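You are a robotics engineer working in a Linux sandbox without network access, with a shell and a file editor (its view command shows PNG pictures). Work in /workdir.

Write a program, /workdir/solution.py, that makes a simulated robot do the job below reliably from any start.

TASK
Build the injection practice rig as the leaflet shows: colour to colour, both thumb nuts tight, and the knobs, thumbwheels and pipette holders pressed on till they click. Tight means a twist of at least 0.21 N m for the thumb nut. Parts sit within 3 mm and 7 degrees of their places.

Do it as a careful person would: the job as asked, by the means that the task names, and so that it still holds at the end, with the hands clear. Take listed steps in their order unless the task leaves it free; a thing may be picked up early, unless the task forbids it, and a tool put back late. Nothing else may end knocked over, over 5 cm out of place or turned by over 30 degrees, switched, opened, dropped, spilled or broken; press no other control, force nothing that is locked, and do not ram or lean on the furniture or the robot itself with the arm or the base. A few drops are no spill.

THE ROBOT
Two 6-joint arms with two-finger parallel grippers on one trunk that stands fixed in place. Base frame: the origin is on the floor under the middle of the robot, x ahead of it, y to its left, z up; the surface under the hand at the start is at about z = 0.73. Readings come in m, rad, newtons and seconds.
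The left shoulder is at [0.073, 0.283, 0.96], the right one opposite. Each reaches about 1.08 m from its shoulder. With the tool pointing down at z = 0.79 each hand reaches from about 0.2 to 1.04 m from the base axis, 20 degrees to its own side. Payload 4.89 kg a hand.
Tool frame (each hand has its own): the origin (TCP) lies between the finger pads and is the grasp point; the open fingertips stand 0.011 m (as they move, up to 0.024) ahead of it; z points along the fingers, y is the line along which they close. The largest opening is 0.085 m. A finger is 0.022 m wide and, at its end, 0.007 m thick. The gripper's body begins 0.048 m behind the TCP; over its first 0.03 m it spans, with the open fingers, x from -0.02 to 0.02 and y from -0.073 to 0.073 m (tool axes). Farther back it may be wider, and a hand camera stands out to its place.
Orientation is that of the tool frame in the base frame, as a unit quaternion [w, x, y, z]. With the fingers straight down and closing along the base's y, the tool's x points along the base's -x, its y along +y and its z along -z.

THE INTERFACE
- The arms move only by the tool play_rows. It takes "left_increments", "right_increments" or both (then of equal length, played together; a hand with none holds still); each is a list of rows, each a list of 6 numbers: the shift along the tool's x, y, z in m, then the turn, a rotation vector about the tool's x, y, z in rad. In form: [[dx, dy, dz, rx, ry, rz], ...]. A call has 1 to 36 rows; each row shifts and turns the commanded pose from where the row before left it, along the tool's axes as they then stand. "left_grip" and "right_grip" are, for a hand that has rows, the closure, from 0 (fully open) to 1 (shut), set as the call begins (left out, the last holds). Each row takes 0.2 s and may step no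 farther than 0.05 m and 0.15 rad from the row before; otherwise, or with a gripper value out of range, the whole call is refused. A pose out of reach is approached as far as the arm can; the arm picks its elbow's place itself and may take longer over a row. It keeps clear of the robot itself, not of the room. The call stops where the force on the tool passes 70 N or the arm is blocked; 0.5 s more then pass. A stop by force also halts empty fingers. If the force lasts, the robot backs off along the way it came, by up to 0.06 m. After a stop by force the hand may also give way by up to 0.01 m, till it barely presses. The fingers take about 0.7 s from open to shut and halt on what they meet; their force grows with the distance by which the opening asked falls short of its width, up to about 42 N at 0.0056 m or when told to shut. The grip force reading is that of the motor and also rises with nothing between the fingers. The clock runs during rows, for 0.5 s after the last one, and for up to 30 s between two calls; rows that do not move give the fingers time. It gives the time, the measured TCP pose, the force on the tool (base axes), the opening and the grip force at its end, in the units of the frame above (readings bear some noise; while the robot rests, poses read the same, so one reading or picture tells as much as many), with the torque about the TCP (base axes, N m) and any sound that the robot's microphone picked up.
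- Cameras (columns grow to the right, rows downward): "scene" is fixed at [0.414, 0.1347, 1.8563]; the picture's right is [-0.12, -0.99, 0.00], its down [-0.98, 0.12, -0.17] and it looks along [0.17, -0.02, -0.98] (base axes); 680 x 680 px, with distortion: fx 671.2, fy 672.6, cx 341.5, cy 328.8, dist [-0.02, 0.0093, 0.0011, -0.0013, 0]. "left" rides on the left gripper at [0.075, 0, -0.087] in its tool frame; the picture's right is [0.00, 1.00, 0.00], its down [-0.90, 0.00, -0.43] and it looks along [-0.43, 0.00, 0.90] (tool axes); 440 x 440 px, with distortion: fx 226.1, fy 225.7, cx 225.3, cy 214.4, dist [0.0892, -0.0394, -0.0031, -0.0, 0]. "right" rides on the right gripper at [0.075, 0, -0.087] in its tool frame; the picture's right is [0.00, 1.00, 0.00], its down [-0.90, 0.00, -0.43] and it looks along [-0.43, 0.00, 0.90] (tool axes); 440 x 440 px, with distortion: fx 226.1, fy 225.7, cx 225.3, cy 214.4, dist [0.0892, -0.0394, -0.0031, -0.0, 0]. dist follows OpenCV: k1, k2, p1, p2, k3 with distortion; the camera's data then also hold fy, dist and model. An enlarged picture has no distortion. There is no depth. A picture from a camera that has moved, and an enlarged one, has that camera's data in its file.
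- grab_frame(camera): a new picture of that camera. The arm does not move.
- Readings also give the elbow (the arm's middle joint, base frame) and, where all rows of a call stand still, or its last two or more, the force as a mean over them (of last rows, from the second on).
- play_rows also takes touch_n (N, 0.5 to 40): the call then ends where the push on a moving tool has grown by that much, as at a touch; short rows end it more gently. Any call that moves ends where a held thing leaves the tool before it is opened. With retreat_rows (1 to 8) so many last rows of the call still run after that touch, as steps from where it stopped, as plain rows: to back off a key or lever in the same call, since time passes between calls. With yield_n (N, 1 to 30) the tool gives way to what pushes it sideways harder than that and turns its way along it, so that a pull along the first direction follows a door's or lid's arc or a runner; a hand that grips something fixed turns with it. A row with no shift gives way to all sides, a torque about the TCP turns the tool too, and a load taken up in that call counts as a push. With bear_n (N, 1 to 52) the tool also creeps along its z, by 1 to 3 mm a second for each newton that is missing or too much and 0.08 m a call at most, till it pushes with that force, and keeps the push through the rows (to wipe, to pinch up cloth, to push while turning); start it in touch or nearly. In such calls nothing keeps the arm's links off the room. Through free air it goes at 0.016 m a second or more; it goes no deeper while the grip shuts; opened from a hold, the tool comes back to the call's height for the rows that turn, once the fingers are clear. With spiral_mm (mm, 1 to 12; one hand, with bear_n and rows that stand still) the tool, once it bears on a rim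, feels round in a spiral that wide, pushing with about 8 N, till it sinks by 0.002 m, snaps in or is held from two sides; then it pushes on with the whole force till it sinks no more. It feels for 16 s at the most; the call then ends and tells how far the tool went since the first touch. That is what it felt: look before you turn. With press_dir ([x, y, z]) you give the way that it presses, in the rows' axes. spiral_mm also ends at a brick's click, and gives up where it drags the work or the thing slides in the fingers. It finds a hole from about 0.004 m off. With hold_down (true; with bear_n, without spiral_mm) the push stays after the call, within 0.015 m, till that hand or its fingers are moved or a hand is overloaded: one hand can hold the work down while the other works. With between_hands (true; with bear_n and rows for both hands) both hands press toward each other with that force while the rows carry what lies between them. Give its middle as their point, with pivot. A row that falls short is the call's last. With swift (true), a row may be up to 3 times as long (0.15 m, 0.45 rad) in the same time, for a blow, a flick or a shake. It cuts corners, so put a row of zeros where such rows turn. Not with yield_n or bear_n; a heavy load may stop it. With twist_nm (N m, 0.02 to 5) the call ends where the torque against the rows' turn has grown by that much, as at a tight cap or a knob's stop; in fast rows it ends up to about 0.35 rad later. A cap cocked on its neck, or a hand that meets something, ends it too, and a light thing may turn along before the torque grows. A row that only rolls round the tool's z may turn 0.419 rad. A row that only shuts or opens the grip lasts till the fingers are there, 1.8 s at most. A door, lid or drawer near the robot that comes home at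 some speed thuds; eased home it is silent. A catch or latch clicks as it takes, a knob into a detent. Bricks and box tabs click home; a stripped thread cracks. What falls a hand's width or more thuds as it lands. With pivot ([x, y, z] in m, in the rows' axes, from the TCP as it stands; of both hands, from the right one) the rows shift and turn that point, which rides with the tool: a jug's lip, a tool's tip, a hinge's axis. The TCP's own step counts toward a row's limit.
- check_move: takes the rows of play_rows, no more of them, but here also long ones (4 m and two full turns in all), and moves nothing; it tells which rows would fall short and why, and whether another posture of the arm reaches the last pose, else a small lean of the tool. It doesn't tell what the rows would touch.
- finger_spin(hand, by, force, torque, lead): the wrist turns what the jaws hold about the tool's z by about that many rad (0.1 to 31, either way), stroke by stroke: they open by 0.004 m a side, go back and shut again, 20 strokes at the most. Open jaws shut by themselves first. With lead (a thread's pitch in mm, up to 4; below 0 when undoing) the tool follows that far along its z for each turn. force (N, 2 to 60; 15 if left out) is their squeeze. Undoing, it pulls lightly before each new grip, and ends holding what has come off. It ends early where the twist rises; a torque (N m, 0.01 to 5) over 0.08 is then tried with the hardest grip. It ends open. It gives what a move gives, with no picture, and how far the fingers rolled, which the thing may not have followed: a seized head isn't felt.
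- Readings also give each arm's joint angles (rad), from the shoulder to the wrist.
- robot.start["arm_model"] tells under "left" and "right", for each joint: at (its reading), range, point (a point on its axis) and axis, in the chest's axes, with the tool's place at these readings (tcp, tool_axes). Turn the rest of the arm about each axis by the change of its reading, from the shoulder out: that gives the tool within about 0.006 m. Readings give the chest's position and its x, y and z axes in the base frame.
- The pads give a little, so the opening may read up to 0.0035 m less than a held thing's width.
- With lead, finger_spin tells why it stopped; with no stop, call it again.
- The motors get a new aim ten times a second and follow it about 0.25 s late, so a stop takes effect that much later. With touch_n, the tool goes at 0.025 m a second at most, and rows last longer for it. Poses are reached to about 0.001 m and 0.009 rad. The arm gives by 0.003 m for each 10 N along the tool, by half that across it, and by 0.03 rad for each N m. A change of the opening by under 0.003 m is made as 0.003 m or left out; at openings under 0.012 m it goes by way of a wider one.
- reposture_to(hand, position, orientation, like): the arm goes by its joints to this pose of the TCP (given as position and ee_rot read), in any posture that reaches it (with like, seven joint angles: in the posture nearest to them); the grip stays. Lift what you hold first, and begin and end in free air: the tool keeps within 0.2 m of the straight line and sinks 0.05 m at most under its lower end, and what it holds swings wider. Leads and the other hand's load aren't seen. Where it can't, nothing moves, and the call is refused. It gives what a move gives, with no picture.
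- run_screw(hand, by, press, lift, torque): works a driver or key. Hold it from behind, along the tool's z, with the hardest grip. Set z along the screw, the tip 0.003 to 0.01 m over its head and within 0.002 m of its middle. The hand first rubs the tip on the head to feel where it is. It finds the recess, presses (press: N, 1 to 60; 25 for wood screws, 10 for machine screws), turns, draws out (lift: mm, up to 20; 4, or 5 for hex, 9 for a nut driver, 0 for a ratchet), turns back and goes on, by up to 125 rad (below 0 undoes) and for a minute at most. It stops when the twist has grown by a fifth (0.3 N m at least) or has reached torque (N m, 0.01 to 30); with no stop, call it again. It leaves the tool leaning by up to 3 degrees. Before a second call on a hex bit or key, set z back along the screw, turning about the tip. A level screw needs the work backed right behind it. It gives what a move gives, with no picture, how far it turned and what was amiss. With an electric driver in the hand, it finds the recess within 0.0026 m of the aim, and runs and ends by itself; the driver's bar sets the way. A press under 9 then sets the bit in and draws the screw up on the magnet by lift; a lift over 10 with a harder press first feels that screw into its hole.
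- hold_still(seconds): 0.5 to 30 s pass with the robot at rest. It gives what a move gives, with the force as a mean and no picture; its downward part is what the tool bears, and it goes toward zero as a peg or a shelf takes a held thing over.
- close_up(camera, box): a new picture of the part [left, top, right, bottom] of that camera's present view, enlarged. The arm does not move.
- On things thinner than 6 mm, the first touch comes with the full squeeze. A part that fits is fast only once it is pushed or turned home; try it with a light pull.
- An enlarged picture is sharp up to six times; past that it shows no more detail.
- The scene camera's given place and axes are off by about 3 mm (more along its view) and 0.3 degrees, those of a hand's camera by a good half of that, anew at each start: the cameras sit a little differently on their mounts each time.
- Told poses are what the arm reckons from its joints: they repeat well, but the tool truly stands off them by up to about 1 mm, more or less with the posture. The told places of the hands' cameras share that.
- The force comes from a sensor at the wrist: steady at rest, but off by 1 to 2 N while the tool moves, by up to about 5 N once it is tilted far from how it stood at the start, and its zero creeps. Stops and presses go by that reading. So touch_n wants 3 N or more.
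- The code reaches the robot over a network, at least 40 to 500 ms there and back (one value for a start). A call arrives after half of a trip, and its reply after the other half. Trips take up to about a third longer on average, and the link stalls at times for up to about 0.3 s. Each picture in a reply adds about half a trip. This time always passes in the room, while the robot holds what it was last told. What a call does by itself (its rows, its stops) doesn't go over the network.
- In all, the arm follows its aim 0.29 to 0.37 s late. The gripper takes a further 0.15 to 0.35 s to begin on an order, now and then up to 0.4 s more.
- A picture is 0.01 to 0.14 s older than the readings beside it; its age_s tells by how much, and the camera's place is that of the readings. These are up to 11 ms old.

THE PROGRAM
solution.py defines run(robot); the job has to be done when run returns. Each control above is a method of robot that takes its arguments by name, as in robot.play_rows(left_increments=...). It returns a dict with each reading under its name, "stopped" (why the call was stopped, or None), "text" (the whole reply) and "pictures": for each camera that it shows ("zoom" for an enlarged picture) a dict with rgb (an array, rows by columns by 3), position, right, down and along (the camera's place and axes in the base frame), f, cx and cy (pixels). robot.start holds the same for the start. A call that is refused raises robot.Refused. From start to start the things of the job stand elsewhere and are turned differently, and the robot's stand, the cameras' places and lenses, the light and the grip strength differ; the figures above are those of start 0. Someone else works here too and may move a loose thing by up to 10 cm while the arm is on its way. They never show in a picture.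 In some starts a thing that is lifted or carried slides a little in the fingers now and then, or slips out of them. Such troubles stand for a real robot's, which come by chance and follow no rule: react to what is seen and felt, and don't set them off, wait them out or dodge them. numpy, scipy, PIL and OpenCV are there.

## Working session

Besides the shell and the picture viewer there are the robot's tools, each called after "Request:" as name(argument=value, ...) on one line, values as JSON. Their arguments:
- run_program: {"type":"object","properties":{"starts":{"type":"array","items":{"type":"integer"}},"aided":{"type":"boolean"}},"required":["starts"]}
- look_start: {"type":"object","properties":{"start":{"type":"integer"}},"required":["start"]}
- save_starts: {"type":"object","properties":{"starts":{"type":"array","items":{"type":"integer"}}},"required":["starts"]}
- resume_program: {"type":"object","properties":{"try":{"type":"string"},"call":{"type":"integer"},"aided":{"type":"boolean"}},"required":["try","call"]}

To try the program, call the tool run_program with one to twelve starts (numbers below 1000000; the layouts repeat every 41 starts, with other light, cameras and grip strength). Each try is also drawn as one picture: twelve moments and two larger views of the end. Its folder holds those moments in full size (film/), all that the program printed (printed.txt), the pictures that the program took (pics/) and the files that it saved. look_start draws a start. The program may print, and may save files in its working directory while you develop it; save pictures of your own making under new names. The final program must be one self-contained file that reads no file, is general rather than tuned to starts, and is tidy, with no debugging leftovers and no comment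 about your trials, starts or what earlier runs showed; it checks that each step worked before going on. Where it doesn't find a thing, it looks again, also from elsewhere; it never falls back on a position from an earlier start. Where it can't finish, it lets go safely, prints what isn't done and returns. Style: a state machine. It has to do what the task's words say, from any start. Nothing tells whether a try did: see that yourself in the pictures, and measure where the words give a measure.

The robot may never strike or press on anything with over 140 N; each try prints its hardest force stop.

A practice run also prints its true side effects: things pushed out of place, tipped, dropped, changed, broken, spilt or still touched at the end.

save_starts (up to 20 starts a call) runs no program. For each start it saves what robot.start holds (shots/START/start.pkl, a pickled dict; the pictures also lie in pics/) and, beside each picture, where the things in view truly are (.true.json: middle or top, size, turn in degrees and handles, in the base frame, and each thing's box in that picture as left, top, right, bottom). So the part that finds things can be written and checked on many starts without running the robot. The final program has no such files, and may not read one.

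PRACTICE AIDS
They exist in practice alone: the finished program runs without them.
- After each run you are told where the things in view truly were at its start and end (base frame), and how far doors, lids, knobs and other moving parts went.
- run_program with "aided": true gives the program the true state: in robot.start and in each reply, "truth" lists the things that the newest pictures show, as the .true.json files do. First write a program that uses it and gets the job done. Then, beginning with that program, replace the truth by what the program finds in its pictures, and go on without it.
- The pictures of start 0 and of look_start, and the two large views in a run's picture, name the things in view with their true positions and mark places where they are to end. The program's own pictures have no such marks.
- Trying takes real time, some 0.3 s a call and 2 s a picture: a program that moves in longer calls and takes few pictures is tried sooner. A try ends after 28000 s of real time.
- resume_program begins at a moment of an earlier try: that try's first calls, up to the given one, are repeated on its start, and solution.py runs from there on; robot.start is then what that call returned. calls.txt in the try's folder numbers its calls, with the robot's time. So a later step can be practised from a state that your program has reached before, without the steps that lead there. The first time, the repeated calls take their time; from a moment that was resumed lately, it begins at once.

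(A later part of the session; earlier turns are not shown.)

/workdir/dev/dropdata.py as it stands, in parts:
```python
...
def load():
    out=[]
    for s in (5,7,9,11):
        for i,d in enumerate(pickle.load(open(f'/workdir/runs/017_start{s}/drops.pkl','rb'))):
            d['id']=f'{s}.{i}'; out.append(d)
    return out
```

```bash
cd /workdir && cut -c1-230 runs/014_start4/trace.txt | grep -v ' above \| gripped ' | head -150; ls start0/pics shots | head; ls runs/007_start0
```

```text
    1 survey stage ins:88 dish:89,50 riser:95,87,84,84,83,79,79,79,78,78,69,67 teal coar:79 red coars:86 fine driv:92,88,78,74,54,54,45 gold arm:92,89,55,52,51 thumb nut:83,82,55,54,54 knob:88,84 teal barr:68 red barre:82 thumbwhe
      base 582 190 -85; rack 723 177 97; teal pipe 710 272 -83; red pipet 734 83 97; riser 351 371 -76; thumbwhee 488 -158 0; fine driv 576 -158 163; gold arm 480 466 -39; gold arm 597 -22 -14; dish 739 -34 1; stage ins 708 514 0;
      [-0.73 -0.96 -0.03 0.05 0.01 0.03] [-0.62 -1.25 1.74 -0.15 0.04 0.03] missing=[]
== call 38 t=42 cpu=20 real=80 stage insert
    2 approach merit 0.76 0.24
    4 approach merit 0.74 0.21
    6 in hand merit 0.78 shift [1.03 0.12 -0.22 0.03 -0.13 0.00]
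    7 base merit 0.86 shift [-0.56 -0.03 0.50 -0.01 0.02 0.31]
    9 lowered shift [-0.26 -0.07 -0.14 0.11 -0.48 0.11] touched=True short=0.14 force=[0.40 -0.10 1.00]
   10 verify merit 0.80 shift [0.44 -0.22 0.92 0.27 -0.17 -0.00]
== call 63 t=107 cpu=24 real=162 dish
   11 approach merit 0.89 0.34 0.29
   13 in hand merit 0.90 shift [-0.10 -0.17 0.14 0.01 0.98 -0.04]
   14 base merit 0.89 shift [0.29 0.00 0.05 -0.03 0.00 -0.02]
   15 support merit 0.78 shift [-0.25 0.23 0.06 0.07 -0.00 0.00]
   17 lowered shift [-0.16 0.21 0.74 0.15 -0.07 0.15] touched=True short=-0.74 force=[0.70 -0.90 0.80]
   18 verify merit 0.85 shift [0.22 0.29 -0.34 0.21 -0.44 -0.00]
== call 77 t=131 cpu=25 real=194 riser on the teal side
   19 approach merit 0.86 0.70 0.53
   21 approach merit 0.82 0.61 0.37
   23 in hand merit 0.90 shift [-1.09 -0.20 0.89 -0.12 -0.04 0.17]
   24 base merit 0.89 shift [0.23 -0.13 -0.06 0.02 -0.06 0.07]
   26 lowered shift [0.40 -0.42 -5.70 -0.13 0.12 -0.02] touched=True short=5.70 force=[-0.20 -1.80 -1.00]
      !! call 101 play_rows: stopped in row 2 (left hand): it sank and bears again, or is held from two sides; the commanded pose is now the measured one []
   27 spiral shift [-0.68 0.39 0.10 0.09 0.53 0.30] short=-0.10 force=[-1.60 0.00 -0.70] why=stopped in row 2 (left hand): it sank and bears again, or is held from two sides; the commanded pose is now the measured one
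   28 verify merit 0.91 shift [-1.36 -0.59 -0.69 -0.46 0.37 -0.24]
== call 104 t=197 cpu=28 real=283 riser on the red side
   29 approach merit 0.85 0.64 0.36
   31 in hand merit 0.92 shift [-0.91 0.40 -0.02 -0.13 -0.72 0.28]
   32 base merit 0.94 shift [-0.22 1.20 0.19 0.03 0.07 -0.28]
   34 lowered shift [0.56 -0.05 -66.18 0.17 -0.06 -0.12] touched=True short=66.18 force=[1.00 -0.80 1.00]
      !! call 117 play_rows: stopped in row 2 (right hand): it sank and bears again, or is held from two sides; the commanded pose is now the measured one []
   35 spiral shift [-0.27 0.10 0.01 -0.32 -0.08 -0.12] short=-0.02 force=[0.10 -0.50 0.70] why=stopped in row 2 (right hand): it sank and bears again, or is held from two sides; the commanded pose is now the measured one
   36 verify merit 0.87 shift [-0.02 0.12 2.33 -0.06 -1.38 0.14]
== call 120 t=233 cpu=28 real=367 teal coarse drive on the teal side
   37 approach merit 0.92 0.40
   39 in hand merit 0.89 shift [0.12 0.10 0.90 0.16 -0.33 0.02]
   40 base merit 0.91 shift [-0.41 -1.20 -0.65 -0.09 -0.01 0.16]
   42 lowered shift [0.46 -0.19 -52.75 0.26 0.02 -0.32] touched=True short=52.75 force=[0.40 -0.70 -1.10]
      !! call 133 play_rows: stopped in row 2 (left hand): it sank and bears again, or is held from two sides; the commanded pose is now the measured one []
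   43 spiral shift [0.23 -0.03 -0.55 0.28 -0.32 -0.32] short=0.55 force=[0.00 -0.40 1.00] why=stopped in row 2 (left hand): it sank and bears again, or is held from two sides; the commanded pose is now the measured one
   44 verify merit 0.89 shift [0.27 -0.01 0.77 0.87 -0.08 0.28]
== call 136 t=267 cpu=29 real=432 red coarse drive on the red side
   45 approach merit 0.92 0.34
   47 in hand merit 0.90 shift [-0.12 -0.20 0.49 0.11 -0.23 -0.04]
   48 base merit 0.89 shift [0.15 -0.16 0.08 -0.03 0.00 0.17]
   50 lowered shift [0.68 -0.51 -52.59 0.21 0.00 -0.32] touched=True short=52.59 force=[-0.20 0.00 -1.50]
      !! call 148 play_rows: stopped in row 2 (left hand): it sank and bears again, or is held from two sides; the commanded pose is now the measured one []
   51 spiral shift [0.31 0.08 -0.59 0.01 -0.58 0.14] short=0.59 force=[0.40 0.60 0.90] why=stopped in row 2 (left hand): it sank and bears again, or is held from two sides; the commanded pose is now the measured one
   52 verify merit 0.92 shift [-0.06 -0.09 0.74 0.62 0.01 -0.26]
== call 151 t=295 cpu=30 real=497 fine drive on the teal side
   53 approach merit 0.88 0.77 0.47
   55 in hand merit 0.90 shift [-0.73 -0.20 0.88 -0.09 -0.28 0.07]
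   56 base merit 0.86 shift [-0.16 0.27 0.45 -0.06 0.04 -0.10]
   58 lowered shift [-0.38 0.01 0.23 -0.09 -0.17 0.27] touched=True short=-0.23 force=[0.70 0.30 0.90]
   59 verify merit 0.89 shift [0.10 0.62 0.27 -0.06 -0.42 -0.08]
== call 165 t=319 cpu=30 real=542 fine drive on the red side
   60 approach merit 0.89 0.75 0.33
   62 in hand merit 0.91 shift [-0.33 -0.20 1.11 -0.06 0.98 0.05]
   63 base merit 0.87 shift [0.01 -0.25 -0.07 -0.01 -0.01 0.06]
   65 lowered shift [-0.58 0.13 -29.77 0.33 0.08 0.19] touched=True short=29.78 force=[0.30 0.30 1.00]
      !! call 177 play_rows: stopped in row 2 (left hand): it sank and bears again, or is held from two sides; the commanded pose is now the measured one []
   66 spiral shift [-0.81 -0.52 0.24 -0.03 0.52 0.19] short=-0.22 force=[-0.50 -0.30 0.40] why=stopped in row 2 (left hand): it sank and bears again, or is held from two sides; the commanded pose is now the measured one
   67 verify merit 0.89 shift [0.68 -0.04 0.59 0.43 -0.07 -0.09]
== call 180 t=349 cpu=31 real=613 gold arm on the teal side
   68 approach merit 0.90 0.40
   70 in hand merit 0.92 shift [0.12 -0.09 -0.32 -0.20 0.24 -0.11]
   71 base merit 0.94 shift [0.10 0.04 0.01 0.02 0.02 -0.05]
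   73 lowered shift [-0.15 -0.48 -1.11 0.14 -0.07 -0.02] touched=True short=1.11 force=[0.20 -0.60 0.40]
   74 verify merit 0.90 shift [-0.15 -0.34 1.45 -0.19 0.25 0.10]
== call 194 t=374 cpu=32 real=673 gold arm on the red side
   75 approach merit 0.92 0.45
   77 in hand merit 0.93 shift [-0.26 -0.09 0.26 -0.10 -0.07 0.03]
   78 base merit 0.88 shift [-0.09 0.20 -0.25 0.04 0.03 0.03]
   80 lowered shift [-0.49 -0.34 -1.02 0.01 -0.07 0.14] touched=True short=1.02 force=[-0.20 0.30 0.20]
   81 verify merit 0.95 shift [0.58 0.53 1.50 1.19 0.05 -0.36]
== call 208 t=400 cpu=33 real=728 thumb nut on the teal side
   82 approach merit 0.78 0.27
   84 approach merit 0.79 0.21
   86 in hand merit 0.73 shift [-0.18 -0.13 0.08 -0.20 -0.13 -0.00]
   87 base merit 0.91 shift [0.29 -0.24 -0.18 0.07 -0.05 -0.04]
   89 lowered shift [0.42 -0.32 -8.63 -0.23 0.03 0.14] touched=True short=8.63 force=[-0.20 -0.60 -0.30]
   90 spun force=[0.10 0.00 -0.80] sank=2.60 text=0]] | fingers rolled: 17.104 | strokes: 6
   91 spun force=[1.20 0.40 -0.60] sank=4.60 text=0]] | fingers rolled: 15.708 | strokes: 6
      !! call 232 finger_spin: the twist at the wrist rose to the torque asked for []
   92 spun force=[0.90 0.40 -0.90] sank=4.70 text=0]] | fingers rolled: 4.835 | strokes: 4 | stopped: the twist at the wrist rose to the torque asked for
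   93 verify merit 0.72 shift [-0.51 -0.76 1.88 -0.95 0.08 -0.04]
== call 235 t=616 cpu=38 real=1658 thumb nut on the red side
   94 approach merit 0.79 0.26
   96 in hand merit 0.68 shift [0.43 -0.32 0.70 -0.10 -1.35 -0.00]
   97 base merit 0.92 shift [-0.32 -0.29 0.47 -0.00 -0.00 0.07]
   99 lowered shift [0.62 -0.05 -11.09 0.25 -0.06 0.05] touched=True short=11.11 force=[1.70 0.30 0.20]
      !! call 247 play_rows: stopped in row 2 (left hand): it sank and bears again, or is held from two sides; the commanded pose is now the measured one []
  100 spiral shift [-0.66 -0.27 -7.52 0.21 -0.31 0.05] short=7.51 force=[2.20 -0.30 0.40] why=stopped in row 2 (left hand): it sank and bears again, or is held from two sides; the commanded pose is now the measured one
  101 spun force=[0.70 1.10 -1.00] sank=3.80 text=0]] | fingers rolled: 17.453 | strokes: 7
  102 spun force=[0.60 0.20 -0.70] sank=5.70 text=0]] | fingers rolled: 15.708 | strokes: 6
      !! call 250 finger_spin: the twist at the wrist rose to the torque asked for []
  103 spun force=[1.20 -0.40 -0.90] sank=6.20 text=0]] | fingers rolled: 4.817 | strokes: 4 | stopped: the twist at the wrist rose to the torque asked for
  104 verify merit 0.70 shift [-0.20 -0.05 2.95 2.89 -2.29 0.08]
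== call 253 t=814 cpu=40 real=2437 knob on the teal side
  105 approach merit 0.74 0.32
  107 in hand merit 0.85 shift [-1.19 -0.01 0.78 0.21 2.64 -0.01]
  108 base merit 0.90 shift [-0.12 0.21 0.33 -0.02 0.05 -0.08]
  109 support merit 0.88 shift [0.10 0.08 -0.14 -0.13 0.13 -0.20]
  111 lowered shift [-0.31 -0.27 -0.61 -0.13 -0.01 -0.21] touched=True short=0.62 force=[1.50 0.50 0.50]
      !! call 265 play_rows: None ['heard: snap']
  112 pressed force=[-1.90 0.80 19.60] sank=1.90 text=4, -0.0002, 1.0]] | heard: snap
  113 pressed force=[-3.50 2.00 31.40] sank=5.20 text=7, -0.0003, 1.0]]
  114 pressed force=[-10.10 1.80 48.80] sank=5.60 text=2, -0.0005, 1.0]]
  115 verify merit 0.86 shift [-0.13 -0.36 0.82 1.51 0.01 0.00]
== call 270 t=846 cpu=42 real=2577 knob on the red side
  116 approach merit 0.77 0.30
  118 in hand merit 0.86 shift [-1.16 -0.27 0.72 -0.13 2.64 0.01]
  119 base merit 0.83 shift [0.34 -0.19 0.10 -0.01 -0.02 0.21]
  120 support merit 0.88 shift [-0.15 -0.01 0.01 -0.09 -0.26 0.09]
  122 lowered shift [-0.14 -0.39 -0.40 0.11 -0.10 0.01] touched=True short=0.40 force=[1.20 1.00 0.90]
  123 pressed force=[-3.30 3.60 19.50] sank=0.50 text=0.0, 1.0]]
      !! call 283 play_rows: None ['heard: snap']
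  124 pressed force=[-5.00 6.30 33.20] sank=5.10 text=08, 0.0001, 1.0]] | heard: snap
  125 pressed force=[-11.40 9.70 49.10] sank=5.40 text=13, 0.0001, 1.0]]
  126 verify merit 0.88 shift [0.03 -0.28 0.70 2.19 0.18 0.00]
== call 287 t=876 cpu=44 real=2696 teal pipette holder on the teal side
  127 approach merit 0.84
  129 in hand merit 0.81 shift [-0.71 0.00 0.76 0.14 0.52 -0.34]
  130 base merit 0.94 shift [0.23 0.16 -0.87 0.04 -0.01 -0.13]
  131 support merit 0.87 shift [0.16 -0.32 -0.05 0.03 0.07 -0.20]
  133 lowered shift [-0.10 0.96 -6.39 0.06 0.43 0.29] touched=True short=6.39 force=[2.40 -0.20 0.20]
  134 pressed force=[-3.20 -0.40 19.10] sank=0.10 text=5, -0.0002, 1.0]]
  135 pressed force=[-5.50 -3.00 35.30] sank=0.60 text=9, -0.0004, 1.0]]
      !! call 301 play_rows: None ['heard: snap']
  136 pressed force=[-11.40 -2.80 48.90] sank=8.70 text=3, -0.0005, 1.0]] | heard: snap
  137 verify merit 0.87 shift [0.27 0.00 0.23 -0.51 0.86 -0.19]
== call 304 t=904 cpu=45 real=2799 red pipette holder on the red side
  138 approach merit 0.78
  140 in hand merit 0.84 shift [0.07 -0.31 -0.49 -0.06 0.82 -0.08]
  141 base merit 0.96 shift [-0.03 0.15 0.22 0.02 -0.03 -0.13]
  142 support merit 0.86 shift [-0.62 0.09 -0.00 -0.02 -0.02 0.16]
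  144 lowered shift [-0.28 -0.26 -5.70 -0.18 0.00 0.08] touched=True short=5.71 force=[1.30 -0.40 -0.30]
      !! call 316 play_rows: None ['heard: snap']
  145 pressed force=[-1.70 -0.70 14.70] sank=6.50 text=4, -0.0001, 1.0]] | heard: snap
  146 pressed force=[-6.20 1.40 34.40] sank=6.60 text=9, -0.0001, 1.0]]
  147 pressed force=[-10.00 3.20 48.70] sank=8.40 text=3, -0.0001, 1.0]]
  148 verify merit 0.83 shift [-0.87 -0.77 -0.66 0.91 -0.22 -0.40]
== call 321 t=929 cpu=45 real=2884 teal barrel on the teal side
  149 approach merit 0.88 0.12
  151 approach merit 0.80 0.10
  153 in hand merit 0.90 shift [0.99 0.00 -0.60 -0.09 -0.12 -0.00]
  154 base merit 0.91 shift [-0.23 -0.12 0.15 -0.06 -0.05 -0.03]
  156 lowered shift [-0.15 0.23 -0.44 -0.31 0.01 0.14] touched=True short=0.44 force=[1.70 0.10 1.00]
  157 verify merit 0.89 shift [-0.64 -0.69 3.34 0.47 0.05 -0.00]
shots:
0
1
10
11
12
13
14
15
16
calls.txt
film.png
log.pkl
printed.txt
solution.py
```

View /workdir/runs/014_start4/film.png

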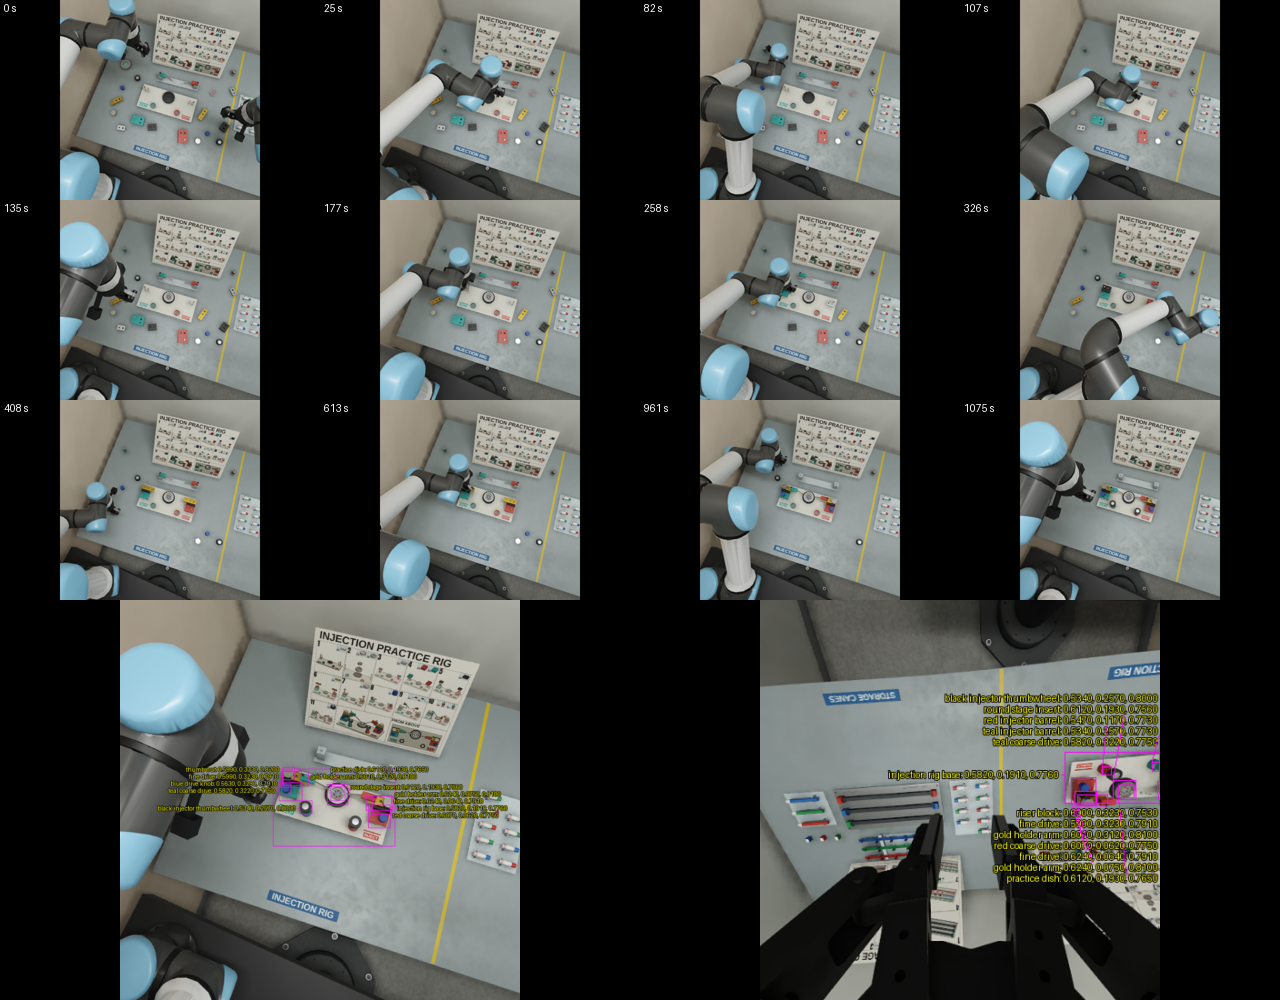

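```bash
cd /workdir && python -c "
import cv2,numpy as np
ims=[cv2.resize(cv2.imread(f'runs/014_start4/t{n:03d}_0.jpg'),(600,600),interpolation=cv2.INTER_CUBIC) for n in (53,55,59,60,62,67)]
im=np.vstack([np.hstack(ims[:3]),np.hstack(ims[3:])]); cv2.imwrite('tmp/a.png',(255*(im/255.)**0.7).astype(np.uint8))
"; grep gripped runs/014_start4/trace.txt | cut -c1-100; cat dev/t_search.py dev/t_plan2.py; python -c "
import pickle;s=pickle.load(open('/workdir/shots/0/start.pkl','rb'));print(s['arm_model']['left']['range'],list(s))"
```

```text
    3 gripped left width 58.1 of 58 angles [60.06 15.14] force [-0.1 -0.7 -0.4]
    5 gripped left width 58.1 of 58 angles [-164.94 -0.24] force [-0.3 -0.3  0.7]
   12 gripped left width 36.9 of 38 angles [166.10 -0.35] force [-0.6  0.2 -0.1]
   20 gripped right width 25.8 of 26 angles [-76.19 -0.29] force [ 0.8 -1.2  0.5]
   22 gripped left width 25.8 of 26 angles [-76.35 -0.03] force [ 0.  -0.4 -0.3]
   30 gripped right width 25.8 of 26 angles [-136.06 0.36] force [ 0.5 -0.8 -0.5]
   38 gripped left width 50.2 of 50 angles [97.87 0.09] force [ 0.1 -0.6  0.3]
   46 gripped left width 50.2 of 50 angles [-160.30 0.17] force [-0.6  0.6  1.5]
   54 gripped left width 47.9 of 48 angles [-153.65 0.05] force [ 0.  -0.5  0.3]
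   61 gripped left width 47.9 of 48 angles [73.90 0.07] force [ 0.  -0.4  0.4]
   69 gripped left width 23.9 of 24 angles [141.21 0.03] force [-1.5 -0.3  4.9]
   76 gripped left width 69.9 of 70 angles [-103.97 0.23] force [-0.5  0.4  0.2]
   83 gripped left width 29.6 of 30 angles [-0.34 -5.16] force [0.7 0.2 0.6]
   85 gripped left width 29.6 of 30 angles [-164.94 -0.10] force [-0.4  0.2  0.3]
   95 gripped left width 30.0 of 30 angles [134.97 -0.36] force [ 1.2  0.3 -0.5]
  106 gripped left width 23.9 of 24 angles [-149.62 -0.03] force [ 0.7  0.3 -0.7]
  117 gripped left width 23.9 of 24 angles [149.87 0.25] force [1.3 0.1 0. ]
  128 gripped left width 17.9 of 18 angles [96.56 4.29] force [ 0.9  0.5 -0.6]
  139 gripped left width 17.9 of 18 angles [97.30 -3.66] force [1.9 0.5 0.2]
  150 gripped left width 22.0 of 22 angles [89.89 20.03] force [ 0.7 -0.3 -1.3]
  152 gripped left width 21.7 of 22 angles [-165.07 -0.20] force [1.8 0.5 0.4]
  159 gripped right width 22.0 of 22 angles [-134.97 -0.19] force [ 0.2 -1.3  1. ]
  166 gripped left width 33.4 of 34 angles [-164.71 0.00] force [ 1.5 -0.5  0.5]
  177 gripped left width 33.8 of 34 angles [134.82 0.11] force [1.2 0.2 0.6]
exec(open('/workdir/dev/core.py').read())
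NAMES={'riser block':RISER,'fine drive':FINE,'gold holder arm':GOLD,'teal coarse drive':COARSE['teal'],'red coarse drive':COARSE['red'],'teal injector barrel':BARREL['teal'],'red injector barrel':BARREL['red'],'round stage insert':INSERT,'practice dish':DISH,'thumb nut':NUT,'blue drive knob':KNOB,'black injector thumbwheel':WHEEL,'injection rig base':BASE}
for n in sys.argv[1:]:
    d=pickle.load(open(f'/workdir/runs/007_start{n}/log.pkl','rb')); t0=time.time()
    views=[View(l['pic'],None,[(hand_shape(85),l['tool'])]) for l in d['log'] if l['tag']=='survey']
    layers={}
    print('start',n)
    for kind in list(dict.fromkeys(NAMES.values()))+[RACK,*HOLDER.values()]:
        z=kind.face+(0.06 if kind in HOLDER.values() else 0); key=(z,kind.cell)
        if key not in layers: layers[key]=Layer(views,(0.7,0.2,BENCH_Z+z),0.48,kind.cell)
        out=[]
        for fr,sc in layers[key].search(kind,4):
            fr=fit(views,kind.shape,fr,(3,3,1.5,0.1,0.1,5),(2.5,1.5,1,1))
            e,c,k=agreement(views,kind.shape,fr,reach=1.0)
            tr=[np.hypot(*(fr[:2,3]-t['centre'][:2]))*1000 for t in d['start']['truth'] if NAMES[t['name']] is kind]
            out.append(f"{'*%.0f'%min(tr) if tr and min(tr)<8 else '  '} {sc:.2f}/{e:.2f}/{c:.2f}")
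        print(f'{kind.name[:12]:12}',' | '.join(out))
    print(time.time()-t0)
exec(open('/workdir/dev/t_plan.py').read().split('for n in range')[0])
for n,name in ((2,'teal coarse drive'),(3,'teal coarse drive'),(6,'thumb nut'),(12,'stage insert'),(13,'teal barrel'),(15,'thumbwheel')):
    rb=Rb(); rb.start=pickle.load(open(f'/workdir/shots/{n}/start.pkl','rb')); arms=[Arm(rb,h) for h in ('left','right')]
    room=Room(B[n],LF[n]); room.things=[Thing(NAMES[t['name']],pose(*t['centre'][:2],BENCH_Z,t['yaw']*DEG)) for t in truth_of(n)]
    t=[t for t in room.things if t.kind.name==name][0]; print(n,name,t.frame[:2,3],round(yaw_of(t.frame)/DEG),'in leaflet',apply(inv(room.leaflet),t.frame[:3,3]).round(3))
    rows=[]
    for tilt in range(0,70,5):
        for y,w in t.kind.widths.items():
            T=grasp_pose(t.kind,t.frame,y,tilt*DEG,t.kind.grip if t.kind.face>0.04 else 0.002); a=arms[0]; p=a.posture(T)
            if p is None: continue
            joints=[*p[:3],T[:3,3]-TOOL_LENGTH*T[:3,2]]; links=np.vstack([np.linspace(a_,b,4) for a_,b in zip(joints,joints[1:])])
            pts=apply(T,np.vstack([hand_shape(round(min(w+.012,.085)/MM)).skin,CAMERA.skin]))
            c=[LEFT_WALL-apply(inv(room.bench),links)[:,1].max()-0.06,LEAFLET.shape.distance(apply(inv(room.leaflet),links))-0.06,links[:,2].min()-BENCH_Z-0.14,room.to_fixtures(pts)+0.005,room.to_things(pts,[t])]
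            rows.append((min(c),tilt,round(wrap(y+yaw_of(t.frame))/DEG),np.round(np.array(c)*1000)))
    for r in sorted(rows,key=lambda r:-r[0])[:3]: print('   ',r[1:])
[[-2.96706, 2.96706], [-1.65806, 1.95477], [0.0, 0.0], [0.03491, 2.86234], [-1.15192, 4.76475], [-2.96706, 2.96706], [-3.05433, 3.05433]] ['stopped', 'text', 't', 'left_position', 'left_ee_rot', 'left_wrist_force', 'left_ft_torque', 'left_width', 'left_gripper_force', 'left_joint angles', 'left_elbow', 'right_position', 'right_ee_rot', 'right_wrist_force', 'right_ft_torque', 'right_width', 'right_gripper_force', 'right_joint angles', 'right_elbow', 'chest position', 'chest axes', 'pictures', 'arm_model']
```

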